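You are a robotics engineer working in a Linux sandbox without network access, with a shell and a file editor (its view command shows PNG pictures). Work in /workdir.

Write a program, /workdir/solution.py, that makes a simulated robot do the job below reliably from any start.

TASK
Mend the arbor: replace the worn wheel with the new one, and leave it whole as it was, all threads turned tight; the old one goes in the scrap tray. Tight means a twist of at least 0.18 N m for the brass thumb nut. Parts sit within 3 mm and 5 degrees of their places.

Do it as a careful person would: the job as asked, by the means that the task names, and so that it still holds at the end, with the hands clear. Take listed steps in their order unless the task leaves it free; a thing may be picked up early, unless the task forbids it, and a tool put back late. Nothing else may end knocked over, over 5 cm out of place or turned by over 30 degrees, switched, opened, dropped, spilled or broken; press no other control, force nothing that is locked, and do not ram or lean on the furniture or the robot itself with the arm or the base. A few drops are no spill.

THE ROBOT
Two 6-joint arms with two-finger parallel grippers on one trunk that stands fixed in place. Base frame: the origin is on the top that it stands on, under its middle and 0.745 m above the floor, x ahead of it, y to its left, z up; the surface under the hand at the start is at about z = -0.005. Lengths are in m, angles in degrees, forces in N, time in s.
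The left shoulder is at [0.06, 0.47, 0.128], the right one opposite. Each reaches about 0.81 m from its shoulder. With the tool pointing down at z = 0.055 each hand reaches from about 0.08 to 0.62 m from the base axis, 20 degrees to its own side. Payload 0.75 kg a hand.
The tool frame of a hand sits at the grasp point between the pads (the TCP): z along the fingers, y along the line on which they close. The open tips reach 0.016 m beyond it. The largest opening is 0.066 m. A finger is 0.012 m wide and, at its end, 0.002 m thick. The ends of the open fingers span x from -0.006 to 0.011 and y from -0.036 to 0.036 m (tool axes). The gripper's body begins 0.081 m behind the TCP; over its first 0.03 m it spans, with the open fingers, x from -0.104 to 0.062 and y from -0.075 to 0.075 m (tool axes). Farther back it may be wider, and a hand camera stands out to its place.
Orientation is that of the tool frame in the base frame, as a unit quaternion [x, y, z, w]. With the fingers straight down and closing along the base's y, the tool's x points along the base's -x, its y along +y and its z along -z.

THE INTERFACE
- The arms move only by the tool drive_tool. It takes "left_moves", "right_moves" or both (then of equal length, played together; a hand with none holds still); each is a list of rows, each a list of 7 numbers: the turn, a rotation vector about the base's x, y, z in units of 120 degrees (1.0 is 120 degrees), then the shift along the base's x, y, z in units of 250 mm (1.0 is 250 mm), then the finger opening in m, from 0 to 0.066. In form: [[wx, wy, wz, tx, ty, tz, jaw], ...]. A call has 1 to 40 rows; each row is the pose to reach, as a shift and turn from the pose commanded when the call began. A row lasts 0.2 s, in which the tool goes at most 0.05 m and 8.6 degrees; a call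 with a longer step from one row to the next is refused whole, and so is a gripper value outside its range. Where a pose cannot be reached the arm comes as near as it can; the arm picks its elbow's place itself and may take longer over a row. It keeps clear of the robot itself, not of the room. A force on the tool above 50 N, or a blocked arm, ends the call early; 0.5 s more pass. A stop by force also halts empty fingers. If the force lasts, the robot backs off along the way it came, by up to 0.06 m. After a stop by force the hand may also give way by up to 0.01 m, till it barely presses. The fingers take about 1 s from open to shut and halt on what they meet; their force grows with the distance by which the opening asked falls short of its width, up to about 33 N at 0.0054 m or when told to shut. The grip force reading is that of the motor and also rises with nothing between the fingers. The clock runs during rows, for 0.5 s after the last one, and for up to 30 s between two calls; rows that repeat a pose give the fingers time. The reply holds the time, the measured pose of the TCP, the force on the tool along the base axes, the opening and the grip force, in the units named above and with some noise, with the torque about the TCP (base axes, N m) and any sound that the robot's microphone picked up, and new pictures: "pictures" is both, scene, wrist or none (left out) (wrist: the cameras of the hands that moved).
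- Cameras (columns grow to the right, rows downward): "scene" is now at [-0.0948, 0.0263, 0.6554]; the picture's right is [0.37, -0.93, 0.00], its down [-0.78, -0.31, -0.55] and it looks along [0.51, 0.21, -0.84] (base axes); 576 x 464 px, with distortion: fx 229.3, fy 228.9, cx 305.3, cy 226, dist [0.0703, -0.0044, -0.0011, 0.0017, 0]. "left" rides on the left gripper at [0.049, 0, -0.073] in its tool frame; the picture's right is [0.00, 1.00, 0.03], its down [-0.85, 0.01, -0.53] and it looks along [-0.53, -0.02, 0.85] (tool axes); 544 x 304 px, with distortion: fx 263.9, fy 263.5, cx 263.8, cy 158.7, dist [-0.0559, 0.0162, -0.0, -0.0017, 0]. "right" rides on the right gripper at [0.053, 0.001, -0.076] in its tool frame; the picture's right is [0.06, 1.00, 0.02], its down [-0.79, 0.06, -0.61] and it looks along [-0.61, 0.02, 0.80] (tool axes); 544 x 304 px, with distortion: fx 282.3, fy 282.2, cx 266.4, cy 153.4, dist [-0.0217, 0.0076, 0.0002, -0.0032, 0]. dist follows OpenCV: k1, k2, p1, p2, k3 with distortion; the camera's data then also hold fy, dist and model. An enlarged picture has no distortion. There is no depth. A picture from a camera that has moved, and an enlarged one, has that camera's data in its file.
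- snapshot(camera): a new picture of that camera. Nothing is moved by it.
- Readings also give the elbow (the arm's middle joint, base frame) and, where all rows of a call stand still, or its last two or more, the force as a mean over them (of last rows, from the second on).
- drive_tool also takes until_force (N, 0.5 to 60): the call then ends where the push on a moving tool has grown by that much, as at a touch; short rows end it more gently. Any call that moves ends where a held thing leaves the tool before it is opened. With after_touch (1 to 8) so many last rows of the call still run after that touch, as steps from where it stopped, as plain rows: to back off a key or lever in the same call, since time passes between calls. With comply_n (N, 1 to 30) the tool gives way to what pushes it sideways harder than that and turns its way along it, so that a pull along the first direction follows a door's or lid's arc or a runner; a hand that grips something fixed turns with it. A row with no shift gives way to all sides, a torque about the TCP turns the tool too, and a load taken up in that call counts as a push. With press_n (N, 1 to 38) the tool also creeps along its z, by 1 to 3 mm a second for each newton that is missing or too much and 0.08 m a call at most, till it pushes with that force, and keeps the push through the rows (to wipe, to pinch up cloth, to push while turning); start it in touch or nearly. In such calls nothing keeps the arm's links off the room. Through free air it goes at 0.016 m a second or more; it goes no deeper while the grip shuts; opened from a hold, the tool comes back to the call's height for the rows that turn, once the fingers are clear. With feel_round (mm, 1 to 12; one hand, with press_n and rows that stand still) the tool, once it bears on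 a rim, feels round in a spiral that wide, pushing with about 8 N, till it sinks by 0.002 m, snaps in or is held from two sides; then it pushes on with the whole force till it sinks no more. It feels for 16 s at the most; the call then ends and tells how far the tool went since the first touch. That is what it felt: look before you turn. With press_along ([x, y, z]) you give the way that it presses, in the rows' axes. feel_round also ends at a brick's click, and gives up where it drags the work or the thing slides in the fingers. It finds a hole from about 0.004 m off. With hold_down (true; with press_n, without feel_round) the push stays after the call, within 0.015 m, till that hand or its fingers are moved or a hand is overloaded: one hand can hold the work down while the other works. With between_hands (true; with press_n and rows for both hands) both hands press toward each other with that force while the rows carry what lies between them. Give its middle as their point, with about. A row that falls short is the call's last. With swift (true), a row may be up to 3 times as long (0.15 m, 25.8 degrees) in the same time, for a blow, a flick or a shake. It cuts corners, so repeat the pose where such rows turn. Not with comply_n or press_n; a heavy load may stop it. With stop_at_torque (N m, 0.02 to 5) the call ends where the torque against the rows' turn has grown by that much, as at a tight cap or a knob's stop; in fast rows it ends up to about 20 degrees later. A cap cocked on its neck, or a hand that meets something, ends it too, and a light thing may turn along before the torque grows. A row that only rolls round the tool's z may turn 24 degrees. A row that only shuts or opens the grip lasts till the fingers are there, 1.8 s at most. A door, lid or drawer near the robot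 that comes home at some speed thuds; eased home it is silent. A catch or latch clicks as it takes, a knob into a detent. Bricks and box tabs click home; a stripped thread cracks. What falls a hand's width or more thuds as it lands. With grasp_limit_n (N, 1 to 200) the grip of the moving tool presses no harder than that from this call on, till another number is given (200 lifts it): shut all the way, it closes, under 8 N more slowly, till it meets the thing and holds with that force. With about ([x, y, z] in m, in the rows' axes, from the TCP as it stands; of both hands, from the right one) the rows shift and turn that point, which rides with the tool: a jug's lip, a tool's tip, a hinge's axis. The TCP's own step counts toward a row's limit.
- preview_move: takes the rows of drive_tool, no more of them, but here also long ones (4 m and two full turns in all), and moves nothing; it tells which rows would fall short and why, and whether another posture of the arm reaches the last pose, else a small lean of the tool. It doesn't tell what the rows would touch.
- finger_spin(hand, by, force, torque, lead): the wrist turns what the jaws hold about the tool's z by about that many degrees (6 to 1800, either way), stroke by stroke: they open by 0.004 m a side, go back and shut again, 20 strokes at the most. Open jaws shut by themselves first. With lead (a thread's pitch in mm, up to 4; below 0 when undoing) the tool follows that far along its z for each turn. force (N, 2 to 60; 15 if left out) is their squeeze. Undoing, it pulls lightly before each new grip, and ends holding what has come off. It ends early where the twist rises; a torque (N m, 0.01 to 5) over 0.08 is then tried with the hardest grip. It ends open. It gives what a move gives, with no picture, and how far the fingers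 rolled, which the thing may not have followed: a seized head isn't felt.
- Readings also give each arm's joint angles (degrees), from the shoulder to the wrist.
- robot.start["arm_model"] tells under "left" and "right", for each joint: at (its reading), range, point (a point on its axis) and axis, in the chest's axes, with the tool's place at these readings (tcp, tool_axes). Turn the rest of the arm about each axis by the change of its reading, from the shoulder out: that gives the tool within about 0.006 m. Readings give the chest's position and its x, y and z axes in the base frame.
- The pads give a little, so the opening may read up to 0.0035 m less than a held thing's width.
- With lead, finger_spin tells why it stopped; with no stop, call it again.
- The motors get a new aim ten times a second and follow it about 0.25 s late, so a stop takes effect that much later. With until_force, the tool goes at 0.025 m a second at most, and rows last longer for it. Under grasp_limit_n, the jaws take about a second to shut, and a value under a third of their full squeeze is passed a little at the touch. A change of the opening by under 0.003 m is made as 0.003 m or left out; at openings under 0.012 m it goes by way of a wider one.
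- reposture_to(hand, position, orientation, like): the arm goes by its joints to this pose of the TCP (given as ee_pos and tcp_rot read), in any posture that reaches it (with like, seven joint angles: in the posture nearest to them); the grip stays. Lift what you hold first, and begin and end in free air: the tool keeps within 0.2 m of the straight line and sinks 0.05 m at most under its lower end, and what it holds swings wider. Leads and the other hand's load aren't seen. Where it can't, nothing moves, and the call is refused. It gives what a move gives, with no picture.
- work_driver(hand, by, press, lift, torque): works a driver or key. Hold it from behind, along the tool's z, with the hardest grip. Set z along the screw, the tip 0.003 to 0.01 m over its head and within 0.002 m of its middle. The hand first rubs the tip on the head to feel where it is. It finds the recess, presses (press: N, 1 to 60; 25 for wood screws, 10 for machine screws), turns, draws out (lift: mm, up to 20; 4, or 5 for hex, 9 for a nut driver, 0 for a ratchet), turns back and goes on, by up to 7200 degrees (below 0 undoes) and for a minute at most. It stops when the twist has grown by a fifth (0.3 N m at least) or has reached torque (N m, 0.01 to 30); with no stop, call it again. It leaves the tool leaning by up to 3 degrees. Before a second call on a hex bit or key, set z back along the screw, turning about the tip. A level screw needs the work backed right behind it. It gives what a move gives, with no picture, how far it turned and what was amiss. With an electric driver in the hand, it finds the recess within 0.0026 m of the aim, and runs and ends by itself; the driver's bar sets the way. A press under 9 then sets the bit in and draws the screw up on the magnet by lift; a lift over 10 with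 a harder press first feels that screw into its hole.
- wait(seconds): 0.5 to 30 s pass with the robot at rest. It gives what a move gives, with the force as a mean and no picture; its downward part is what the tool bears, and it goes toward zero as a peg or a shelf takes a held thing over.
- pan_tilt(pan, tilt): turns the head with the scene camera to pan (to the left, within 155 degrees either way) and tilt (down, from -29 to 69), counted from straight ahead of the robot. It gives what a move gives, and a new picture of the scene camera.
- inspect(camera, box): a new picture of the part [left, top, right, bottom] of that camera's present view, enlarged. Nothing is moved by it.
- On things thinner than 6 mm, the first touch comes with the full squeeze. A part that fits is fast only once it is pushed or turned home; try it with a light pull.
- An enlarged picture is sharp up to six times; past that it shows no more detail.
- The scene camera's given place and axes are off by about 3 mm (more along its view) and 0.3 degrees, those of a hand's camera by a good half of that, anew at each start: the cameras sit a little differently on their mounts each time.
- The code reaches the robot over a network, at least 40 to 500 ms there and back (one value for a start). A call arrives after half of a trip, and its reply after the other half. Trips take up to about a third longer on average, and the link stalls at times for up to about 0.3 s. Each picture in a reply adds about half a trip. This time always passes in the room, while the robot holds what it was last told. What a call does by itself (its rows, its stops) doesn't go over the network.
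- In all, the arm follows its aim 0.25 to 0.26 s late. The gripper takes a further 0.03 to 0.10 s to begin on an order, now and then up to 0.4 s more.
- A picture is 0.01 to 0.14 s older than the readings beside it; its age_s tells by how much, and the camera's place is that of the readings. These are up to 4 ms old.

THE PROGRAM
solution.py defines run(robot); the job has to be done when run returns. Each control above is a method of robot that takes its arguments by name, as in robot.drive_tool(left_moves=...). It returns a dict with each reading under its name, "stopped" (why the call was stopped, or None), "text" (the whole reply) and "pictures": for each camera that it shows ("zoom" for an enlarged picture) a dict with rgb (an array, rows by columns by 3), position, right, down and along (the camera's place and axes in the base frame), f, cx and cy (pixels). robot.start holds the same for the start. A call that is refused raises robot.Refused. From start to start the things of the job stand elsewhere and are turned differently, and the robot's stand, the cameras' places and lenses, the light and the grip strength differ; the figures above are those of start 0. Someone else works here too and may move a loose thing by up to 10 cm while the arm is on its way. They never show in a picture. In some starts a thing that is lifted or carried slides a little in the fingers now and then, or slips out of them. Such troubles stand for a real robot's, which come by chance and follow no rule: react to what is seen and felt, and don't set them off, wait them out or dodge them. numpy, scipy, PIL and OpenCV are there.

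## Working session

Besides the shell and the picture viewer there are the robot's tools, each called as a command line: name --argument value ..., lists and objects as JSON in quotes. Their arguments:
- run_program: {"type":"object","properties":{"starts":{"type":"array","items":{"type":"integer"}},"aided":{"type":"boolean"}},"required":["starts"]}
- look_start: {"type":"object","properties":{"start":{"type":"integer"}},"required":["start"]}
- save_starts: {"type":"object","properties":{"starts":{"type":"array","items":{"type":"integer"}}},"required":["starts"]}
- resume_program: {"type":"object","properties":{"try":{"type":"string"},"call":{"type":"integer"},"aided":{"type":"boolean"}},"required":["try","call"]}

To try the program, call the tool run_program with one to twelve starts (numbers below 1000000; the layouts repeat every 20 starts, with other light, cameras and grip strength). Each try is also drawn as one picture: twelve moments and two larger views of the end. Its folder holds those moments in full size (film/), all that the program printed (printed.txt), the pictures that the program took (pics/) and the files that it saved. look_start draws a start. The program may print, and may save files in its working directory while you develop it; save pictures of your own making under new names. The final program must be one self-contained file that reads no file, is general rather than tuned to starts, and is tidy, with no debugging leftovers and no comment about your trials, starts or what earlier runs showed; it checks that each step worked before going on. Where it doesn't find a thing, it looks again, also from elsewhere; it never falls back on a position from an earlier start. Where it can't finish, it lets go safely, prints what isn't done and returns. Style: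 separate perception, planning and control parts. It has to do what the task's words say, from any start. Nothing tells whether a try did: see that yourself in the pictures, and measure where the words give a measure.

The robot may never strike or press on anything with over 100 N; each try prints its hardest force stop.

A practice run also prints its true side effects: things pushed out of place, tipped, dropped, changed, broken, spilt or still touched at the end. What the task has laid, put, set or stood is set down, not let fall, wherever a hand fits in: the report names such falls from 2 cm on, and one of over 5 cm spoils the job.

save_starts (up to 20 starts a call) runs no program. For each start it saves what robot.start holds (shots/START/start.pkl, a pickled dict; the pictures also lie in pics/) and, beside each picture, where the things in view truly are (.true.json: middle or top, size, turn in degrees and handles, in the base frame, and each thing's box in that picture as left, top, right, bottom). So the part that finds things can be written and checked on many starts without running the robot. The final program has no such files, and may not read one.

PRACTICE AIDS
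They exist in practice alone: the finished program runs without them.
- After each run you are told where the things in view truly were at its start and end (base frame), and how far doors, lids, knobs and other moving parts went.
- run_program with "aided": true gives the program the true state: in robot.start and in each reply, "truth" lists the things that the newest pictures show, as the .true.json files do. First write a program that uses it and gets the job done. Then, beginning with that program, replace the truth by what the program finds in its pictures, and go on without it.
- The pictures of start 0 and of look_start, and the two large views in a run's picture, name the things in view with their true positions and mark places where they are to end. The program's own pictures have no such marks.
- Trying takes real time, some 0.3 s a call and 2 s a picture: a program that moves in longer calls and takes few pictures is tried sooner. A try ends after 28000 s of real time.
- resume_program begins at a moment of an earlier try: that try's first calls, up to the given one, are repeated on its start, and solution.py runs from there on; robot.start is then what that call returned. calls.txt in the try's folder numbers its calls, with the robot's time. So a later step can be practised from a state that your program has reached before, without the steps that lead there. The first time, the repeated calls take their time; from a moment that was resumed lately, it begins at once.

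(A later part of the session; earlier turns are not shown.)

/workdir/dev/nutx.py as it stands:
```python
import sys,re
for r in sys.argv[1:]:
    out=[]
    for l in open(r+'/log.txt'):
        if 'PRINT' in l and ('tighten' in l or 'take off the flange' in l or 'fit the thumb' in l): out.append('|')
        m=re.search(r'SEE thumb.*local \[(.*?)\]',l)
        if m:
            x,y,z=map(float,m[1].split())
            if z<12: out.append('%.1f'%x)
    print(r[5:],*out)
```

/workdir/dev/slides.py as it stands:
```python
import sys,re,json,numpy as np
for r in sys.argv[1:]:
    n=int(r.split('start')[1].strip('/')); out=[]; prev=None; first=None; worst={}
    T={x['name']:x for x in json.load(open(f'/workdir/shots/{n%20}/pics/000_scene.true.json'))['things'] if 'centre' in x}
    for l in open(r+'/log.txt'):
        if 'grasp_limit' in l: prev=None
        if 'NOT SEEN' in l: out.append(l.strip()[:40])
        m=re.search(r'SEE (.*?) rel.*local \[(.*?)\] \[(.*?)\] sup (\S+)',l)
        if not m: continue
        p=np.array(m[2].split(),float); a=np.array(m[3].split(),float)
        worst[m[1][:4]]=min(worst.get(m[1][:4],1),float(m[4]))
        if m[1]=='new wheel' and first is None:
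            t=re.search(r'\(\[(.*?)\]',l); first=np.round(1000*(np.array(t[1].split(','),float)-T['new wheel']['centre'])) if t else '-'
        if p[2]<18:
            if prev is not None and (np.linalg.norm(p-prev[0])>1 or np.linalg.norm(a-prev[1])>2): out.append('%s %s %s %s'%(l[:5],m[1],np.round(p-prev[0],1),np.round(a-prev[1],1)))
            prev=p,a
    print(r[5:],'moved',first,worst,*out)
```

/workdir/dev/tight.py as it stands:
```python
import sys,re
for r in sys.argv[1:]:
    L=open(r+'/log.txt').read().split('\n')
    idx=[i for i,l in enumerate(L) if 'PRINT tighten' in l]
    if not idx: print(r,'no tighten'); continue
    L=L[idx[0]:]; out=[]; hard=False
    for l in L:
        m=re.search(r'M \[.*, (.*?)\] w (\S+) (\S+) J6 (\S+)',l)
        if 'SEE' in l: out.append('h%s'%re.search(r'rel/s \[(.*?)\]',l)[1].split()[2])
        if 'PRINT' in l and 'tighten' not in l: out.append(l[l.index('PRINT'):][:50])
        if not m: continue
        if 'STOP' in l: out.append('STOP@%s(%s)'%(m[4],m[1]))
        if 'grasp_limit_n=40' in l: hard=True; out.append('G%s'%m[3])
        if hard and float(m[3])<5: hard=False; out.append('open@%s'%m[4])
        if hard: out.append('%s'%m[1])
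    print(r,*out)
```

```bash
cd /workdir && cat dev/spy.py dev/drop.py; sed -n 345,420p runs/023_start93/log.txt | grep -v goal | cut -c1-200; echo; grep -n -B30 -A22 "have not got" runs/023_start95/log.txt | grep -v goal | cut -c1-200
```

```text
_run=run
def run(robot):
    global SPY
    SPY=Spy(robot); _run(SPY)
NAMES={'thumb nut':'brass thumb nut','flange':'clamping flange'}
def truths(name): return [(x['centre'],x['tilt'],x['yaw']) for x in SPY.truth or [] if x['name']==NAMES.get(name,name) and 'centre' in x]
_see=Mender.see
def see(self,part,place,**kw):
    try: fit=_see(self,part,place,**kw)
    except Trouble: log('   NOT SEEN',part.name,truths(part.name)); raise
    log('   SEE',part.name,'rel/s',mm((fit.centre-self.arbor)/self.scale),'local',mm(self.arm.pose.to_local(fit.centre)),np.round(np.degrees(self.arm.pose.turn.inv().apply(fit.axis)[:2]),1),'sup %.2f'%fit.support,*truths(part.name),*truths('arbor shaft')); return fit
Mender.see=see
_cal=Mender.calibrate
def cal(self):
    log('ROUGH',mm(self.arbor),self.scale,{k.name:mm(v) for k,v in self.places.items()})
    _cal(self); log('CAL',self.scale,mm(self.arbor),self.arm.chain.offsets,mm(self.arm.chain.shift))
Mender.calibrate=cal
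_tray=Overview.tray
def tray(self):
    t=_tray(self); log('TRAY',t); return t
Overview.tray=tray
# dev: let go of parts in mid carry, and mislay parts
DROPS={'thumb nut':[0],'flange':[0],'felt wheel':[0],'worn wheel':[0],'new wheel':[0]}
_COUNT={}; _M=[None]; _RNG=np.random.default_rng()
_init=Mender.__init__
def init(self,robot): _init(self,robot); _M[0]=self
Mender.__init__=init
_follow2=Arm.follow
def follow2(self,poses,free=True):
    m=_M[0]
    if m.held and apart(poses[0].place,poses[-1].place)>0.04:
        k=_COUNT[m.held.name]=_COUNT.get(m.held.name,-1)+1
        if k in DROPS.get(m.held.name,[]):
            n=_RNG.integers(1,len(poses)); _follow2(self,poses[:n],free)
            log('DROP',m.held.name,mm(self.pose.place))
            self.set_jaw(self.width+0.005); self.set_jaw(0); raise Stopped('dropped')
    return _follow2(self,poses,free)
Arm.follow=follow2
[213]   d 1 t 269.7 [227.6 280.5  19.3] F [0.8, 1.3, 8.8] M [0.16, 0.24, -0.01] w 0.0513 32.4 J6 0.2 
[214]   d 1 t 270.5 [227.6 280.5  19.3] F [-2.0, 0.1, 6.0] M [0.0, 0.26, 0.04] w 0.0513 33.0 J6 0.2 
[215]   d 2 t 271.6 [228.3 281.1  19. ] F [-1.4, 0.6, 0.8] M [0.01, 0.06, 0.09] w 0.0645 0.0 J6 0.2 
[216]   d 6 t 273.4 [227.  282.3  54.5] F [0.2, -0.2, -3.1] M [0.0, -0.01, 0.0] w 0.0645 0.0 J6 0.3 
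[217] fit 32 at [233.7 279.5  15. ] off [-0.2  0.1  0.3] tilt [-0.    0.03] sup 0.95
[217]    SEE worn wheel rel/s [-11.4 185.8 -71.5] local [-0.7 -2.6 37. ] [-0.1  0.2] sup 0.95 ([0.23, 0.28, 0.007], 0, -67.0) ([0.24, 0.105, 0.054], 0, -80.0)
[218]   d 5 t 275.1 [222.  282.5 150.7] F [-0.5, 1.0, -3.0] M [-0.07, 0.0, 0.09] w 0.0645 0.0 J6 0.4 
[219]   d 1 t 275.9 [224.4 280.6 153.4] F [-4.1, 1.8, -2.2] M [-0.04, -0.05, 0.1] w 0.0645 0.0 J6 -0.1 
[220]   d 6 t 277.7 [204.6 300.2 321.6] F [-3.0, 1.6, -4.5] M [-0.04, -0.06, -0.05] w 0.0645 0.1 J6 2.8 
[221]   d 3 t 278.9 [250.1 347.6 320. ] F [2.0, -1.8, 3.3] M [-0.01, 0.06, 0.03] w 0.0645 0.0 J6 2.6 
[222] TRAY Tray(place=array([ 0.234 ,  0.279 , -0.0051]), yaw=85)
[222] PRINT fit the new wheel
[223]   d 12 t 282.1 [233.3 113.9 151.3] F [-2.1, 5.6, -0.9] M [0.07, 0.02, 0.0] w 0.0645 0.0 J6 3.6 
[224]   d 1 t 282.9 [235.4 111.  140.2] F [0.4, -0.6, 1.8] M [0.02, 0.07, 0.09] w 0.0645 0.1 J6 2.9 
[225] fit 33 at [245.  103.9 104.9] off [ 0.5 -1.4 -2.9] tilt [-0. -0.] sup 1.00
[226]   d 1 t 283.8 [235.1 112.6 146.7] F [0.1, 0.0, -2.1] M [-0.03, -0.01, 0.06] w 0.0645 0.2 J6 2.9 
[227]   d 6 t 285.6 [101.3 162.4 154.5] F [1.9, -5.0, 1.2] M [-0.04, 0.01, -0.01] w 0.0645 0.1 J6 3.6 
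[228]   d 5 t 287.2 [101.2 162.3  59.9] F [0.4, -1.7, 2.5] M [0.05, 0.01, -0.06] w 0.0645 0.1 J6 3.9 
[229] fit 34 at [116.1 140.8  10.5] off [ 1.7 -4.1 -1.6] tilt [0.01 0.04] sup 0.97
[229]    SEE new wheel rel/s [-136.8   37.9  -76.3] local [-15.9   3.8  46.3] [-0.4  0.2] sup 0.97 ([0.128, 0.124, 0.003], 0, -151.0) ([0.24, 0.105, 0.054], 0, -80.0)
[230]   d 7 t 289.3 [109.2 147.1  37.6] F [-1.0, 3.8, 1.1] M [0.08, 0.0, 0.04] w 0.0645 0.0 J6 3.0 
[231]   d 1 t 290.1 [108.9 144.8  38.6] F [-1.7, 4.2, 0.1] M [-0.03, -0.02, 0.09] w 0.0645 0.0 J6 2.7 
[232]   d 1 t 290.9 [109.2 145.3  40. ] F [-0.3, 1.4, -3.0] M [-0.06, 0.0, -0.03] w 0.0645 0.1 J6 2.7 
[233]   d 6 t 292.7 [110.6 141.6  18. ] F [0.2, -1.4, 2.0] M [0.08, 0.04, -0.01] w 0.0645 0.0 J6 2.8 
[234]   d 1 t 293.4 [110.3 144.3  16.1] F [1.7, -4.8, -1.3] M [-0.03, 0.05, -0.01] w 0.0645 0.0 J6 2.8 
[235]   d 2 grasp_limit_n=40 t 295.2 [109.9 145.2  15.6] F [1.6, -4.5, -2.3] M [0.04, 0.03, -0.05] w 0.0 26.0 J6 2.9 
[236]   d 2 t 297.0 [109.8 146.7  15.7] F [0.9, -1.1, -2.6] M [-0.03, 0.04, -0.02] w 0.0642 0.0 J6 3.0 
[236] PRINT   the fingers have not got the new wheel; trying again
[237]   d 7 t 299.0 [105.2 150.4 149.1] F [0.2, 1.0, -3.2] M [-0.08, -0.07, 0.04] w 0.0642 0.0 J6 3.1 
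[238]   d 5 t 300.6 [232.5 114.8 154.7] F [-3.3, 4.4, -2.0] M [-0.01, -0.04, 0.06] w 0.0642 0.0 J6 3.0 
[239]   d 1 t 301.3 [233.6 112.9 142.1] F [-0.6, -1.6, 1.6] M [0.08, 0.0, 0.08] w 0.0642 0.1 J6 2.9 
[240] fit 35 at [245.  103.7 104.8] off [ 0.6 -1.6 -3. ] tilt [0. 0.] sup 1.00
[241]   d 1 t 302.2 [233.  113.7 148.4] F [-0.2, 0.0, -3.6] M [-0.1, -0.01, -0.03] w 0.0642 0.0 J6 2.9 
[242]   d 5 t 303.8 [103.7 153.  157.1] F [1.1, -5.0, 1.3] M [0.09, 0.01, -0.08] w 0.0642 0.1 J6 3.6 
[243]   d 6 t 305.6 [106.5 161.7  51.6] F [-0.1, -1.1, 1.1] M [0.07, 0.05, 0.01] w 0.0642 0.0 J6 2.8 
[244] fit 36 at [112.2 140.5   9.9] off [-3.9 -0.4 -0.6] tilt [ 0. -0.] sup 0.21
[244]    NOT SEEN new wheel [([0.151, 0.098, 0.003], 0, -150.0)]
[245]   d 5 t 307.3 [102.3 168.8 146.3] F [-0.1, 0.2, -3.0] M [-0.07, 0.04, -0.06] w 0.0642 0.2 J6 3.2 
[246]   d 5 t 308.9 [229.6 120.7 155.4] F [-2.8, 4.6, -1.9] M [-0.06, -0.06, 0.0] w 0.0642 0.0 J6 3.1 
[247]   d 3 t 310.1 [232.2 119.  110.9] F [0.2, -0.7, 2.0] M [0.05, 0.08, 0.08] w 0.0642 0.1 J6 3.1 
[248] fit 37 at [242.2 109.8  58.6] off [-2.3  4.5 -6.6] tilt [ 0.01 -0.01] sup 0.27
[248]    NOT SEEN new wheel [([0.151, 0.098, 0.003], 0, -150.0)]
[249]   d 3 t 311.4 [232.1 117.6 150.2] F [-0.9, 1.1, -3.1] M [-0.03, -0.04, -0.02] w 0.0642 0.0 J6 2.9 
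[250]   d 1 t 312.2 [232.2 117.5 155.6] F [3.0, -5.4, 1.3] M [0.09, 0.02, 0.03] w 0.0642 0.0 J6 2.9 
[251]   d 8 t 314.4 [149.4 269.7 321.4] F [0.6, 0.6, -2.9] M [-0.05, -0.08, -0.06] w 0.0642 0.1 J6 2.8 
[252]   d 6 t 316.1 [246.5 351.6 322.4] F [-2.4, 1.5, -2.7] M [-0.04, -0.06, 0.03] w 0.0642 0.1 J6 2.2 
[254] fit 38 at [158.4  99.7   5.7] off [ 2.4  0.7 -6. ] tilt [-0. -0.] sup 0.99

364-[231] TRAY Tray(place=array([ 0.282 ,  0.309 , -0.0051]), yaw=5)
365-[231] PRINT fit the new wheel
366-[232]   d 11 t 297.8 [284.6 125.  159.4] F [-2.4, 4.4, -0.3] M [0.01, 0.08, 0.01] w 0.0658 0.0 J6 3.2 
368-[233]   d 1 t 298.6 [288.4 121.6 145.6] F [-0.2, -0.8, 2.2] M [0.04, 0.02, 0.08] w 0.0658 0.0 J6 2.6 
370-[234] fit 35 at [290.6 117.2 110.4] off [ 0.9 -1.7 -3.3] tilt [0. 0.] sup 1.00
371-[235]   d 1 t 299.6 [289.1 122.2 152.2] F [0.1, -2.1, -2.7] M [-0.06, -0.06, 0.03] w 0.0658 0.1 J6 2.1 
373-[236]   d 5 t 301.2 [165.2 143.9 152.5] F [2.1, -4.5, 0.1] M [0.06, 0.02, -0.03] w 0.0658 0.1 J6 15.0 
375-[237]   d 5 t 302.8 [160.7 143.8  53.8] F [0.3, -0.5, 2.0] M [0.05, 0.02, -0.04] w 0.0658 0.0 J6 16.0 
377-[238] fit 36 at [156.3 137.5  12.1] off [-9.2  4.5 -0.4] tilt [0.04 0.06] sup 0.98
378-[238]    SEE new wheel rel/s [-135.3   18.9  -75.6] local [-2.3 -6.2 41.5] [-0.1  0.2] sup 0.98 ([0.148, 0.147, 0.001], 0, 116.0) ([0.288, 0.122, 0.055], 0, -86.0)
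379-[239]   d 5 t 304.6 [155.7 136.8  39.8] F [0.1, 3.8, 0.3] M [0.05, 0.01, -0.05] w 0.0658 0.0 J6 17.2 
381-[240]   d 1 t 305.6 [154.7 134.5  38.9] F [-2.0, 2.5, 0.6] M [-0.05, -0.01, 0.06] w 0.0658 0.0 J6 16.7 
383-[241]   d 1 t 306.4 [157.6 136.3  38.5] F [-1.1, 1.7, -0.6] M [-0.06, 0.02, 0.02] w 0.0658 0.1 J6 16.2 
385-[242]   d 6 t 308.4 [157.9 139.1  13.4] F [1.1, 0.2, 2.1] M [0.08, 0.0, 0.04] w 0.0658 0.0 J6 16.7 
387-[243]   d 1 t 309.2 [156.7 138.2  13.8] F [-0.3, -1.3, -2.4] M [0.11, -0.01, 0.0] w 0.0658 0.1 J6 16.2 
389-[244]   d 1 t 310.1 [157.7 136.2  14.7] F [-0.6, 3.8, 1.2] M [0.02, 0.05, -0.01] w 0.0658 0.1 J6 16.4 
391-[245]   d 2 grasp_limit_n=40 t 311.9 [158.  135.6  15. ] F [-0.2, 3.7, 0.2] M [-0.04, 0.01, -0.01] w 0.0 23.3 J6 16.6 
392-[246]   d 2 t 314.1 [157.9 135.9  14.9] F [0.7, 0.7, -1.4] M [-0.05, 0.03, -0.04] w 0.0661 0.1 J6 16.6 
393:[246] PRINT   the fingers have not got the new wheel; trying again
394-[247]   d 7 t 316.1 [159.3 134.9 154.5] F [0.9, 0.4, -2.5] M [-0.02, -0.03, -0.05] w 0.0661 0.0 J6 16.1 
396-[248]   d 5 t 317.7 [287.  127.4 152.8] F [-3.3, 4.4, -1.3] M [-0.1, -0.02, 0.03] w 0.0661 0.0 J6 2.3 
398-[249]   d 1 t 318.5 [288.5 124.9 143. ] F [0.1, -0.2, 1.1] M [0.08, -0.06, -0.06] w 0.0661 0.1 J6 2.4 
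400-[250] fit 37 at [290.5 116.8 110.5] off [ 0.9 -2.  -3.2] tilt [-0.  0.] sup 1.00
401-[251]   d 1 t 319.4 [287.8 125.4 152.4] F [0.0, -0.7, -2.7] M [-0.06, 0.0, 0.0] w 0.0661 0.0 J6 2.4 
403-[252]   d 5 t 321.0 [150.7 148.9 156.2] F [1.8, -3.7, 0.5] M [0.04, 0.01, -0.03] w 0.0661 0.1 J6 6.9 
405-[253]   d 6 t 323.0 [152.  149.1  52.5] F [-0.8, -0.7, 1.9] M [0.05, 0.03, 0.09] w 0.0661 0.1 J6 6.3 
407-[254] fit 38 at [141.6 134.2  22.3] off [-14.6  -3.2  10.2] tilt [-0.  0.] sup 0.12
408-[254]    NOT SEEN new wheel [([0.102, 0.179, 0.001], 0, 118.0)]
409-[255]   d 6 t 325.0 [156.  148.3 153.2] F [-0.2, 0.0, -3.3] M [-0.02, -0.05, -0.04] w 0.0661 0.0 J6 5.7 
411-[256]   d 5 t 326.6 [283.4 132.5 151.8] F [-2.3, 3.8, -0.2] M [-0.08, -0.02, 0.08] w 0.0661 0.0 J6 2.8 
413-[257]   d 3 t 327.9 [284.3 129.8 109.8] F [0.2, -0.7, 1.7] M [0.05, -0.02, 0.05] w 0.0661 0.2 J6 2.1 
415-[258] fit 39 at [287.2 122.   61.8] off [-2.5  3.2 -7.1] tilt [-0.01 -0.  ] sup 0.26
```

```bash
cd /workdir && python3 dev/slides.py runs/023_* ; python3 dev/nutx.py runs/023_*; python3 dev/tight.py runs/023_*; ls runs/023_start93 runs/023_start93/pics | head -80
```

```text
023_start77 moved [0. 0. 0.] {'thum': 0.85, 'flan': 0.76, 'felt': 0.87, 'worn': 0.88, 'new ': 0.88}
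023_start78 moved [0. 0. 0.] {'thum': 0.79, 'flan': 0.77, 'felt': 0.88, 'worn': 0.81, 'new ': 0.78} [233] new wheel [-0.9 -0.   5.5] [-0.8 -0.1]
023_start80 moved [0. 0. 0.] {'thum': 0.78, 'flan': 0.74, 'felt': 0.8, 'worn': 0.83, 'new ': 0.8}
023_start81 moved [0. 0. 0.] {'thum': 0.87, 'flan': 0.77, 'felt': 0.92, 'worn': 0.83, 'new ': 0.85} [269]    NOT SEEN felt wheel [([0.066, 0 [273]    NOT SEEN felt wheel [([0.066, 0
023_start82 moved [0. 0. 0.] {'thum': 0.78, 'flan': 0.79, 'felt': 0.93, 'worn': 0.85, 'new ': 0.85}
023_start83 moved [0. 0. 0.] {'thum': 0.87, 'flan': 0.76, 'felt': 0.89, 'worn': 0.84, 'new ': 0.86} [197] worn wheel [0.2 0.  5.9] [ 0.  -0.1]
023_start86 moved [0. 0. 0.] {'thum': 0.81, 'flan': 0.75, 'felt': 0.88, 'worn': 0.82, 'new ': 0.84} [349] thumb nut [0.  0.  1.7] [-0.2 -0.4]
023_start92 moved [0. 0. 0.] {'thum': 0.78, 'flan': 0.74, 'felt': 0.91, 'worn': 0.83, 'new ': 0.85}
023_start93 moved [ 18. -20.   0.] {'thum': 0.78, 'flan': 0.7, 'felt': 0.9, 'worn': 0.82, 'new ': 0.78} [244]    NOT SEEN new wheel [([0.151, 0. [248]    NOT SEEN new wheel [([0.151, 0.
023_start95 moved [-16.  11.   0.] {'thum': 0.84, 'flan': 0.74, 'felt': 0.92, 'worn': 0.85, 'new ': 0.85} [217] worn wheel [0.  0.1 6.2] [0.5 0.1] [254]    NOT SEEN new wheel [([0.102, 0. [258]    NOT SEEN new wheel [([0.102, 0. [313] felt wheel [0.7 0.1 5.6] [-1.5  0.3]
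023_start77 3.8 3.4 2.3 2.4 2.6 3.0 3.1 2.5 2.5 | | 2.1 2.2 2.2 | 2.9 2.9 3.1 2.7 2.4 3.1 2.2
023_start78 3.6 3.5 3.8 2.7 3.9 3.7 2.2 2.2 | | 3.4 3.5 3.6 | 3.1 2.6 3.9 2.6 3.3 4.0 3.3
023_start80 2.8 1.6 2.2 2.2 2.3 1.3 2.3 3.2 3.2 | | 2.0 2.0 2.0 | 5.3 2.3 2.1 2.0 1.6 1.7 1.2
023_start81 2.6 1.8 2.1 1.4 1.4 3.2 1.5 2.9 3.2 3.1 | | 2.5 2.5 2.6 | 2.3 2.2 2.1 3.7 1.3 2.2 2.4 2.6 -0.5
023_start82 0.6 1.3 2.6 1.6 1.6 2.8 2.1 1.9 1.8 | | 1.7 1.8 1.7 | 1.7 1.6 2.3 2.7 1.8 2.4 3.6
023_start83 3.1 1.9 3.4 3.4 2.1 3.5 2.2 2.7 2.7 | | 2.6 2.7 2.6 | 4.6 3.7 2.7 3.7 2.2 4.0 3.6 3.5
023_start86 3.0 1.7 2.9 1.9 1.9 2.2 2.2 2.4 2.8 2.8 | | 2.1 2.1 2.2 | 2.3 2.4 1.6 3.9 1.8 1.2 0.4
023_start92 1.8 2.7 2.3 2.5 2.2 1.9 2.2 2.5 3.0 2.9 | | 1.9 2.0 2.0 | 2.7 2.5 2.8 2.3 2.6 3.1 2.8 2.1 2.8
023_start93 2.6 2.5 3.2 3.5 2.7 2.4 1.8 2.2 2.2 | | 2.7 2.6 2.3 | 2.2 3.0 2.4 2.2 2.9 2.1 2.9 3.7 1.9
023_start95 3.1 1.5 4.5 1.4 3.3 1.3 3.0 3.1 2.0 1.8 1.7 | | 2.2 2.3 2.2 | 3.2 2.2 2.2 2.9 2.8 1.8 4.3
runs/023_start77 h34.5 h33.9 h32.5 h31.8 h30.2 h28.9 h27.9 STOP@-28.9(-0.07) h27. G31.5 0.01 0.09 0.18 0.35 0.52 open@-31.3 PRINT   with a twist of 0.43 N m PRINT take the hand clear PRINT The arbor is mended.
runs/023_start78 h35.4 h33.4 h33.2 h31.1 h30.1 h28.8 h27.2 STOP@-65.9(-0.07) h27.1 G32.1 0.06 0.07 0.06 0.07 0.23 0.42 0.62 open@-69.8 PRINT   with a twist of 0.53 N m PRINT take the hand clear PRINT The arbor is mended.
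runs/023_start80 h34.5 h33.2 h32.7 h31.5 h30.3 h29. h27.7 STOP@-36.8(-0.05) h27.1 G32.0 -0.03 0.01 0.07 0.11 0.17 0.3 0.26 0.27 0.29 0.26 0.27 0.25 0.3 0.4 0.43 0.47 open@-46.4 PRINT   with a twist of 0.38 N m PRINT take the hand clear PRINT The arbor is mended.
runs/023_start81 h37. h36.1 h34.7 h34.4 h32.6 h31.1 h30.1 h28.8 h27.4 STOP@-64.5(-0.17) h26.7 G31.7 -0.2 0.04 0.08 0.03 0.04 0.09 0.07 0.09 0.2 0.33 0.35 0.36 0.34 0.34 0.35 0.34 0.34 0.37 0.46 0.48 open@-77.0 PRINT   with a twist of 0.39 N m PRINT take the hand clear PRINT The arbor is mended.
runs/023_start82 h34.6 h33.6 h32.2 h31.4 h30.3 h28.6 h27.6 STOP@91.3(-0.14) h26.6 G32.3 -0.02 0.13 0.09 0.05 0.2 0.19 0.3 0.29 0.29 0.3 0.31 0.29 0.31 0.33 0.32 0.35 0.35 0.36 0.37 0.33 0.38 0.37 0.38 0.33 0.38 0.4 0.33 0.42 0.5 open@72.6 PRINT   with a twist of 0.41 N m PRINT take the hand clear PRINT The arbor is mended.
runs/023_start83 h36.1 h34.2 h33.2 h32.3 h30.8 h29.6 h28.9 h27.3 STOP@87.6(-0.25) h27.1 G32.1 -0.2 0.01 0.0 0.07 0.05 0.12 0.09 0.15 0.21 0.3 0.3 0.32 0.3 0.33 0.28 0.33 0.31 0.3 0.31 0.32 0.32 0.31 0.3 0.37 0.29 0.49 open@71.6 PRINT   with a twist of 0.40 N m PRINT take the hand clear PRINT The arbor is mended.
runs/023_start86 h34.9 h33.5 h32.5 h31.6 h30.1 h28.7 h27.6 STOP@-60.8(-0.07) h26.7 G32.3 -0.09 0.08 0.05 0.11 0.16 0.24 0.44 0.62 open@-64.8 PRINT   with a twist of 0.53 N m PRINT take the hand clear PRINT The arbor is mended.
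runs/023_start92 h37.7 h36.5 h34.6 h34. h33.1 h30.8 h30.2 h28.6 h28. STOP@-83.9(-0.08) h27.2 G30.4 -0.02 0.05 0.05 0.14 0.25 0.42 0.49 open@-87.7 PRINT   with a twist of 0.40 N m PRINT take the hand clear PRINT The arbor is mended.
runs/023_start93 h36.8 h35.8 h34.9 h33.4 h32.2 h31. h29.7 h28.5 h27.7 STOP@-19.9(-0.07) h27.3 G32.2 -0.01 0.08 0.09 0.17 0.35 0.42 0.58 open@-23.4 PRINT   with a twist of 0.49 N m PRINT take the hand clear PRINT The arbor is mended.
runs/023_start95 h35.3 h34. h32.7 h31.5 h31.3 h28.8 h27.4 STOP@-65.4(-0.11) h27. G30.9 -0.03 0.06 0.07 0.11 0.14 0.17 0.25 0.3 0.28 0.3 0.35 0.29 0.27 0.47 open@-73.8 PRINT   with a twist of 0.38 N m PRINT take the hand clear PRINT The arbor is mended.
runs/023_start93:
calls.txt
film
film.png
fit000.jpg
fit000.pkl
fit001.jpg
fit001.pkl
fit002.jpg
fit002.pkl
fit003.jpg
fit003.pkl
fit004.jpg
fit004.pkl
fit005.jpg
fit005.pkl
fit006.jpg
fit006.pkl
fit007.jpg
fit007.pkl
fit008.jpg
fit008.pkl
fit009.jpg
fit009.pkl
fit010.jpg
fit010.pkl
fit011.jpg
fit011.pkl
fit012.jpg
fit012.pkl
fit013.jpg
fit013.pkl
fit014.jpg
fit014.pkl
fit015.jpg
fit015.pkl
fit016.jpg
fit016.pkl
fit017.jpg
fit017.pkl
fit018.jpg
fit018.pkl
fit019.jpg
fit019.pkl
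fit020.jpg
fit020.pkl
fit021.jpg
fit021.pkl
fit022.jpg
fit022.pkl
fit023.jpg
fit023.pkl
fit024.jpg
fit024.pkl
fit025.jpg
fit025.pkl
fit026.jpg
fit026.pkl
fit027.jpg
fit027.pkl
fit028.jpg
fit028.pkl
fit029.jpg
fit029.pkl
fit030.jpg
fit030.pkl
fit031.jpg
fit031.pkl
fit032.jpg
fit032.pkl
fit033.jpg
fit033.pkl
fit034.jpg
fit034.pkl
fit035.jpg
fit035.pkl
fit036.jpg
fit036.pkl
fit037.jpg
fit037.pkl
```

```bash
cd /workdir && cat dev/slides.py; python3 dev/slides.py runs/018_* runs/020_* runs/021_* | cut -c1-30,100-400; grep -h "SEE\|NOT SEEN" runs/023_start81/log.txt | grep felt | cut -c1-190; cat build.sh; cat dev/ed.py
```

```text
import sys,re,json,numpy as np
for r in sys.argv[1:]:
    n=int(r.split('start')[1].strip('/')); out=[]; prev=None; first=None; worst={}
    T={x['name']:x for x in json.load(open(f'/workdir/shots/{n%20}/pics/000_scene.true.json'))['things'] if 'centre' in x}
    for l in open(r+'/log.txt'):
        if 'grasp_limit' in l: prev=None
        if 'NOT SEEN' in l: out.append(l.strip()[:40])
        m=re.search(r'SEE (.*?) rel.*local \[(.*?)\] \[(.*?)\] sup (\S+)',l)
        if not m: continue
        p=np.array(m[2].split(),float); a=np.array(m[3].split(),float)
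        worst[m[1][:4]]=min(worst.get(m[1][:4],1),float(m[4]))
        if m[1]=='new wheel' and first is None:
            t=re.search(r'\(\[(.*?)\]',l); first=np.round(1000*(np.array(t[1].split(','),float)-T['new wheel']['centre'])) if t else '-'
        if p[2]<18:
            if prev is not None and (np.linalg.norm(p-prev[0])>1 or np.linalg.norm(a-prev[1])>2): out.append('%s %s %s %s'%(l[:5],m[1],np.round(p-prev[0],1),np.round(a-prev[1],1)))
            prev=p,a
    print(r[5:],'moved',first,worst,*out)
018_start1 moved [0. 0. 0.] {'[289] flange [-0.4 -0.6  1.1] [-1.3 -0.1]
018_start6 moved [0. 0. 0.] {'[143] flange [-0.2  0.  -0.6] [-2.6  0. ] [295] flange [-0.3 -0.4 -0.7] [-2.9 -0.2]
020_start60 moved [0. 0. 0.] {
020_start62 moved [0. 0. 0.] {[288] flange [0.  0.  1.1] [-0.5  0. ]
020_start63 moved [0. 0. 0.] {
020_start68 moved [0. 0. 0.] { [158] flange [-0.7  0.2  3.6] [-2.5  0.7]
021_start64 moved [0. 0. 0.] {[155] felt wheel [-0.4  0.1  1.3] [-1.6  0.2]
021_start65 moved [0. 0. 0.] {
021_start67 moved [0. 0. 0.] {
021_start69 moved [0. 0. 0.] { [234] new wheel [ 0.2 -0.2  4.2] [-0.2 -0.6]
021_start70 moved [0. 0. 0.] {
021_start71 moved [0. 0. 0.] {
021_start74 moved [0. 0. 0.] { [200] felt wheel [0.1 0.  5.2] [-1.   0.4]
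021_start79 moved [0. 0. 0.] {
[166]    SEE felt wheel rel/s [-0.4  0.1 -0. ] local [-12.4  -0.1  40.5] [-0.2  0.1] sup 0.92 ([0.244, 0.15, 0.08], 0, -86.0) ([0.244, 0.15, 0.06], 0, -86.0)
[173]    SEE felt wheel rel/s [-0.6  1.4 55.8] local [1.7 0.2 1.5] [0.9 0.5] sup 0.96 ([0.243, 0.151, 0.134], 0, -86.0)
[178]    SEE felt wheel rel/s [-207.     2.6  -36.5] local [1.7 0.2 1.3] [0.5 0.3] sup 0.94 ([0.045, 0.151, 0.044], 1, 4.0)
[186]    SEE felt wheel rel/s [-207.     3.4  -74.4] local [ 1.8 -1.1 35.6] [ 0.5 -0.7] sup 0.93 ([0.045, 0.152, 0.007], 0, 4.0)
[269]    NOT SEEN felt wheel [([0.066, 0.211, 0.007], 0, 1.0)]
[273]    NOT SEEN felt wheel [([0.066, 0.211, 0.007], 0, 1.0)]
[282]    SEE felt wheel rel/s [-184.7   64.2  -73.8] local [-10.   -0.6  39.1] [ 0. -0.] sup 0.99 ([0.066, 0.211, 0.007], 0, 1.0) ([0.244, 0.149, 0.06], 0, -86.0)
[291]    SEE felt wheel rel/s [-184.8   65.8  -53.2] local [1.1 0.2 1.1] [0.7 0.1] sup 0.97 ([0.066, 0.212, 0.028], 0, 1.0) ([0.244, 0.149, 0.06], 0, -86.0)
[295]    SEE felt wheel rel/s [ 0.6 -1.7 66. ] local [1.1 0.2 1.3] [1.  0.4] sup 0.96 ([0.244, 0.148, 0.144], 0, 31.0) ([0.244, 0.149, 0.06], 0, -86.0)
[313]    SEE felt wheel rel/s [-0.2 -0.3 -0.2] local [1.  0.2 1.3] [-0.2  0. ] sup 0.93 ([0.244, 0.149, 0.08], 0, 31.0) ([0.244, 0.149, 0.06], 0, -86.0)
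[317]    SEE felt wheel rel/s [ 0.1 -0.5 -0. ] local [-10.9   0.2  41.3] [-0.5 -0.1] sup 0.94 ([0.244, 0.149, 0.08], 0, 31.0) ([0.244, 0.149, 0.06], 0, -86.0)
#!/bin/sh
cd /workdir
if [ $# -gt 0 ]; then cat src/*.py dev/log.py "$@" > solution.py; else cat src/*.py > solution.py; fi
python3 -m py_compile solution.py

def sub(f,a,b):
    s=open(f).read(); assert s.count(a)==1,(f,a,s.count(a)); open(f,'w').write(s.replace(a,b))
def between(f,a,b,new):
    s=open(f).read(); i=s.index(a); j=s.index(b,i) if b else len(s); open(f,'w').write(s[:i]+new+s[j:])
HEAD,VIS,PARTS,SURVEY,PLAN,ARM,JOB=['/workdir/src/'+n+'.py' for n in ('10_head','20_vision','30_parts','35_survey','40_plan','50_arm','60_job')]
```

```bash
cd /workdir && for r in 78 83 95; do echo == $r; grep -h "SEE\|NOT SEEN" runs/023_start$r/log.txt | grep -v "thumb" | cut -c1-110; done
```

```text
== 78
[113]    SEE flange rel/s [ 0.2  0.  10.8] local [-11.3  -1.3  39.3] [-0.1  0. ] sup 0.80 ([0.27, 0.072, 0.087
[120]    SEE flange rel/s [ 0.2 -0.6 43. ] local [0.4 0.1 8.4] [ 0.6 -0. ] sup 0.80 ([0.27, 0.072, 0.12], 1, -
[125]    SEE flange rel/s [-65.6 -98.6 -45.5] local [0.5 0.1 8.1] [-0.2 -0.1] sup 0.83 ([0.205, -0.025, 0.032]
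[133]    SEE flange rel/s [-65.7 -96.9 -84.2] local [-1.7  0.7 36.1] [ 0.1 -0.1] sup 0.82 ([0.205, -0.023, -0.
[137]    SEE felt wheel rel/s [-0.1 -0.3  0. ] local [-13.4  -0.7  45.5] [-0.2  0.3] sup 0.93 ([0.269, 0.072, 
[146]    SEE felt wheel rel/s [ 0.8 -1.  56.2] local [1.3 0.1 3.4] [0.1 0. ] sup 0.88 ([0.27, 0.072, 0.129], 0
[151]    SEE felt wheel rel/s [-22.9 218.3 -37.5] local [1.2 0.2 3.4] [ 0.2 -0.1] sup 0.95 ([0.245, 0.286, 0.0
[160]    SEE felt wheel rel/s [-22.9 217.9 -76.8] local [ 1.   0.5 37.8] [-0.5  0.3] sup 0.98 ([0.246, 0.285, 
[168]    SEE worn wheel rel/s [  0.4  -0.5 -18.2] local [-10.4  -0.1  40.8] [-0.   0.1] sup 0.87 ([0.269, 0.07
[177]    SEE worn wheel rel/s [ 0.1  0.1 43.4] local [ 0.6  0.1 12.1] [0.4 1.4] sup 0.81 ([0.269, 0.073, 0.117
[181]    SEE worn wheel rel/s [-135.1  106.   -43.9] local [ 0.6  0.1 11.8] [0.2 1.1] sup 0.90 ([0.136, 0.174,
[190]    SEE worn wheel rel/s [-137.7  107.7  -73.6] local [ 0.4  0.  48.9] [ 0.1 -0.2] sup 0.98 ([0.133, 0.17
[202]    SEE new wheel rel/s [ 37.1 139.1 -76.3] local [-12.    3.9  45.2] [-0.4 -0.1] sup 1.00 ([0.305, 0.209
[209]    SEE new wheel rel/s [ 34.8 140.8 -56.7] local [1.3 0.1 2.1] [0.7 0.1] sup 0.95 ([0.302, 0.211, 0.019]
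[213]    SEE new wheel rel/s [ 0.5 -2.7 64.6] local [1.3 0.  2.1] [0.4 0.1] sup 0.87 ([0.27, 0.07, 0.137], 0, 
[233]    SEE new wheel rel/s [  0.7  -1.5 -19. ] local [ 0.4 -0.   7.6] [-0.4 -0. ] sup 0.78 ([0.27, 0.072, 0.
[237]    SEE new wheel rel/s [  0.6  -1.1 -18.6] local [-11.1  -0.3  45.4] [-0.8  0. ] sup 0.90 ([0.27, 0.072,
[244]    SEE felt wheel rel/s [-22.9 218.2 -76.5] local [-13.   -0.4  41.9] [-0.2  0.1] sup 0.96 ([0.246, 0.28
[251]    SEE felt wheel rel/s [-24.1 218.6 -56.1] local [2.3 0.1 3.2] [0.2 0.2] sup 0.95 ([0.244, 0.286, 0.02]
[255]    SEE felt wheel rel/s [ 0.1 -0.1 63.1] local [2.4 0.1 3.3] [0.4 0.2] sup 0.90 ([0.269, 0.073, 0.136], 
[271]    SEE felt wheel rel/s [ 0.4 -0.6 -0.1] local [2.4 0.1 3.1] [-0.1  0. ] sup 0.89 ([0.269, 0.072, 0.073]
[275]    SEE felt wheel rel/s [ 0.9 -0.7 -0.3] local [-12.6   0.5  42. ] [-0.1  0.1] sup 0.93 ([0.269, 0.072, 
[282]    SEE flange rel/s [-65.7 -96.6 -83.9] local [-11.1   1.5  41.3] [ 0.2 -0. ] sup 0.78 ([0.27, 0.073, 0.
[292]    SEE flange rel/s [-66.8 -95.3 -68.2] local [1.8 0.1 9.3] [0.  0.1] sup 0.77 ([0.27, 0.073, 0.042], 0,
[296]    SEE flange rel/s [-0.4 -0.2 55.1] local [1.9 0.1 9.1] [-0.4 -0.1] sup 0.87 ([0.27, 0.073, 0.042], 0, 
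[313]    SEE flange rel/s [0.1 0.1 9.9] local [1.9 0.1 9. ] [-0.3 -0. ] sup 0.84 ([0.269, 0.073, 0.042], 0, -9
[317]    SEE flange rel/s [-0.2  0.3 10.6] local [-10.3  -0.3  41.8] [-0.2 -0.1] sup 0.85 ([0.269, 0.073, 0.04
== 83
[129]    SEE flange rel/s [-0.5 -0.1 10.8] local [-9.7  0.6 40.7] [-0.4 -0. ] sup 0.91 ([0.301, 0.09, 0.084], 
[134]    SEE flange rel/s [ 0.3 -0.4 45.5] local [1.4 0.1 8. ] [0.1 0. ] sup 0.81 ([0.301, 0.089, 0.117], 0, -
[139]    SEE flange rel/s [ 27.3 122.9 -45.3] local [1.4 0.1 8. ] [-0.1 -0.3] sup 0.87 ([0.326, 0.203, 0.034],
[147]    SEE flange rel/s [ 28.4 123.  -85.6] local [ 0.5 -2.  40.5] [0.2 0.5] sup 0.84 ([0.327, 0.203, -0.002
[151]    SEE felt wheel rel/s [-0.4 -0.4 -0. ] local [-10.7  -0.8  42.1] [-0.  0.] sup 0.97 ([0.301, 0.089, 0.
[161]    SEE felt wheel rel/s [ 1.2 -1.6 59.8] local [0.9 0.1 3. ] [ 0.8 -0.5] sup 0.91 ([0.302, 0.088, 0.127]
[166]    SEE felt wheel rel/s [-81.4 -96.2 -36.1] local [0.8 0.1 3. ] [ 0.6 -0.6] sup 0.93 ([0.228, 0.002, 0.0
[175]    SEE felt wheel rel/s [-79.  -96.5 -74.3] local [ 0.6 -0.2 33. ] [-0.2  0.2] sup 0.99 ([0.23, 0.002, 0
[183]    SEE worn wheel rel/s [ -0.3  -1.4 -18.5] local [-12.   -1.5  40.8] [0.3 0. ] sup 0.91 ([0.301, 0.089,
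[193]    SEE worn wheel rel/s [ 1.4 -1.4 59.1] local [3.1 0.1 3.9] [-0.1 -0.1] sup 0.84 ([0.302, 0.089, 0.126]
[197]    SEE worn wheel rel/s [-141.6  189.2  -41.3] local [3.3 0.1 9.8] [-0.1 -0.2] sup 0.91 ([0.169, 0.262, 
[204]    SEE worn wheel rel/s [-139.2  187.   -73. ] local [ 0.2  2.2 47.9] [ 0.2 -0.2] sup 0.99 ([0.171, 0.26
[216]    SEE new wheel rel/s [ 78.8 -59.8 -76.2] local [-14.6   2.7  40.6] [-0.1 -0.1] sup 0.92 ([0.375, 0.037
[231]    SEE new wheel rel/s [ 79.4 -60.1 -54.3] local [1.8 0.2 2.4] [-0.   0.1] sup 0.89 ([0.375, 0.037, 0.02
[235]    SEE new wheel rel/s [ 0.3 -1.  65.4] local [1.8 0.1 2.4] [0.2 0. ] sup 0.93 ([0.301, 0.089, 0.132], 1
[256]    SEE new wheel rel/s [ -0.3  -1.3 -18.5] local [1.9 0.1 2.3] [-0.1 -0. ] sup 0.86 ([0.301, 0.089, 0.05
[260]    SEE new wheel rel/s [  0.6  -1.9 -18.3] local [-12.3   0.1  42.2] [ 0.1 -0. ] sup 0.93 ([0.301, 0.089
[267]    SEE felt wheel rel/s [-79.3 -96.3 -73.9] local [-8.8  1.3 42.8] [-0.3  0. ] sup 1.00 ([0.23, 0.002, 0
[279]    SEE felt wheel rel/s [-79.  -96.9 -52.4] local [1.1 0.1 3.5] [ 0.5 -0.1] sup 0.97 ([0.23, 0.001, 0.02
[283]    SEE felt wheel rel/s [-0.2 -0.3 64.4] local [1.1 0.2 3.5] [ 0.6 -0.1] sup 0.89 ([0.301, 0.089, 0.13],
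[304]    SEE felt wheel rel/s [ 0.1 -0.8  0. ] local [1.2 0.2 3.2] [-0.2 -0. ] sup 0.89 ([0.301, 0.089, 0.071]
[308]    SEE felt wheel rel/s [ 0.6 -1.  -0.6] local [-10.3  -0.1  44.6] [-0.6  0.1] sup 0.96 ([0.301, 0.089, 
[315]    SEE flange rel/s [ 28.9 123.6 -85. ] local [-11.6  -1.1  41. ] [-0.4  0.1] sup 0.81 ([0.301, 0.089, 0
[322]    SEE flange rel/s [ 28.7 125.1 -65.2] local [1.9 0.1 8.6] [-0.1 -0.2] sup 0.76 ([0.301, 0.089, 0.042],
[326]    SEE flange rel/s [ 1.3 -2.9 58.9] local [2.  0.1 8.4] [-0.5 -0.1] sup 0.84 ([0.301, 0.089, 0.042], 0,
[343]    SEE flange rel/s [-0.6  0.1  9.8] local [1.9 0.1 8.5] [-0.3  0.1] sup 0.83 ([0.301, 0.09, 0.042], 0, 
[347]    SEE flange rel/s [-0.1 -0.4 10.5] local [-11.8  -0.6  43.3] [-0.5  0.1] sup 0.84 ([0.301, 0.089, 0.04
== 95
[149]    SEE flange rel/s [ 0.   0.4 10.4] local [-11.5  -0.4  41.4] [-0.1 -0. ] sup 0.84 ([0.289, 0.123, 0.08
[155]    SEE flange rel/s [-0.4 -1.3 46.1] local [1.7 0.1 8.1] [ 0.1 -0.3] sup 0.87 ([0.288, 0.122, 0.125], 0,
[160]    SEE flange rel/s [-102.5  -75.8  -48.3] local [1.7 0.1 8. ] [0.3 0.5] sup 0.88 ([0.188, 0.049, 0.032]
[168]    SEE flange rel/s [-102.8  -75.3  -83.8] local [ 0.7  0.3 38.2] [ 0.5 -0.1] sup 0.83 ([0.188, 0.049, -
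[172]    SEE felt wheel rel/s [ 0.  -0.1  0.3] local [-12.6  -0.   41.9] [-0.1  0. ] sup 0.96 ([0.288, 0.123, 
[180]    SEE felt wheel rel/s [-0.7 -0.7 56.2] local [1.8 0.2 2.6] [0.4 0.2] sup 0.94 ([0.287, 0.122, 0.132], 
[185]    SEE felt wheel rel/s [-128.8  118.9  -35.7] local [1.7 0.1 2.6] [0.3 0.1] sup 0.97 ([0.162, 0.24, 0.0
[193]    SEE felt wheel rel/s [-126.3  121.2  -75.7] local [-3.   0.6 36.9] [ 1.  -0.2] sup 0.99 ([0.164, 0.24
[201]    SEE worn wheel rel/s [  0.1  -0.5 -18.6] local [-10.2  -0.6  42.2] [-0.1  0.1] sup 0.85 ([0.288, 0.12
[213]    SEE worn wheel rel/s [-1.6  0.1 56.2] local [3.2 0.2 3.7] [-0.4  0.5] sup 0.93 ([0.287, 0.123, 0.132]
[217]    SEE worn wheel rel/s [ -9.8 194.8 -40.5] local [3.2 0.3 9.9] [0.1 0.6] sup 0.93 ([0.279, 0.315, 0.036
[226]    SEE worn wheel rel/s [ -7.3 193.3 -72.2] local [ 3.5  0.5 44.4] [-0.7  0.1] sup 0.98 ([0.281, 0.313, 
[238]    SEE new wheel rel/s [-135.3   18.9  -75.6] local [-2.3 -6.2 41.5] [-0.1  0.2] sup 0.98 ([0.148, 0.147
[254]    NOT SEEN new wheel [([0.102, 0.179, 0.001], 0, 118.0)]
[258]    NOT SEEN new wheel [([0.102, 0.179, 0.001], 0, 118.0)]
[267]    SEE new wheel rel/s [-189.3   55.3  -75.4] local [-16.5   0.4  35.6] [0.9 0.2] sup 0.99 ([0.102, 0.17
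[274]    SEE new wheel rel/s [-188.3   56.   -55.5] local [0.8 0.2 1.5] [0.5 0.4] sup 0.96 ([0.103, 0.179, 0.0
[278]    SEE new wheel rel/s [ 2.  -2.9 63.9] local [0.8 0.3 1.5] [0.5 0.8] sup 0.92 ([0.29, 0.12, 0.139], 0, 
[292]    SEE new wheel rel/s [ -0.2  -0.4 -18.9] local [ 0.7 -0.   1.5] [ 0.2 -0. ] sup 0.85 ([0.289, 0.123, 0
[296]    SEE new wheel rel/s [  0.3  -0.7 -18.6] local [-12.5  -0.   42.3] [-0.1  0. ] sup 0.89 ([0.288, 0.123
[303]    SEE felt wheel rel/s [-126.2  121.5  -75.1] local [-8.5  2.4 43.2] [-0.4  0. ] sup 0.95 ([0.164, 0.24
[309]    SEE felt wheel rel/s [-124.1  120.5  -56.7] local [1.7 0.1 1.6] [0.4 0.1] sup 0.97 ([0.166, 0.242, 0.
[313]    SEE felt wheel rel/s [ 0.8 -0.6 59.3] local [2.4 0.2 7.2] [-1.1  0.4] sup 0.95 ([0.289, 0.122, 0.134]
[332]    SEE felt wheel rel/s [ 0.5 -1.4 -0.6] local [2.5 0.1 7.4] [-0.4 -0. ] sup 0.92 ([0.289, 0.122, 0.076]
[336]    SEE felt wheel rel/s [ 0.3 -0.8 -0.1] local [-10.4   0.4  41.7] [-0.3 -0.1] sup 0.93 ([0.289, 0.122, 
[343]    SEE flange rel/s [-102.7  -75.   -83.1] local [-11.8   0.1  39.5] [-0. -0.] sup 0.78 ([0.289, 0.122, 
[352]    SEE flange rel/s [-103.6  -73.6  -65.2] local [2.1 0.1 9.6] [-0.1  0.6] sup 0.80 ([0.289, 0.122, 0.04
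[356]    SEE flange rel/s [ 0.1 -0.4 54.2] local [2.  0.1 9.9] [-0.4 -0.1] sup 0.87 ([0.289, 0.122, 0.045], 0,
[377]    SEE flange rel/s [ 0.1 -1.5  9.4] local [ 1.8  0.1 10. ] [-0.5 -0. ] sup 0.74 ([0.288, 0.122, 0.045],
[381]    SEE flange rel/s [ 0.  -0.4 10. ] local [-9.9  1.6 42.5] [-0.5 -0. ] sup 0.80 ([0.288, 0.122, 0.045],
```

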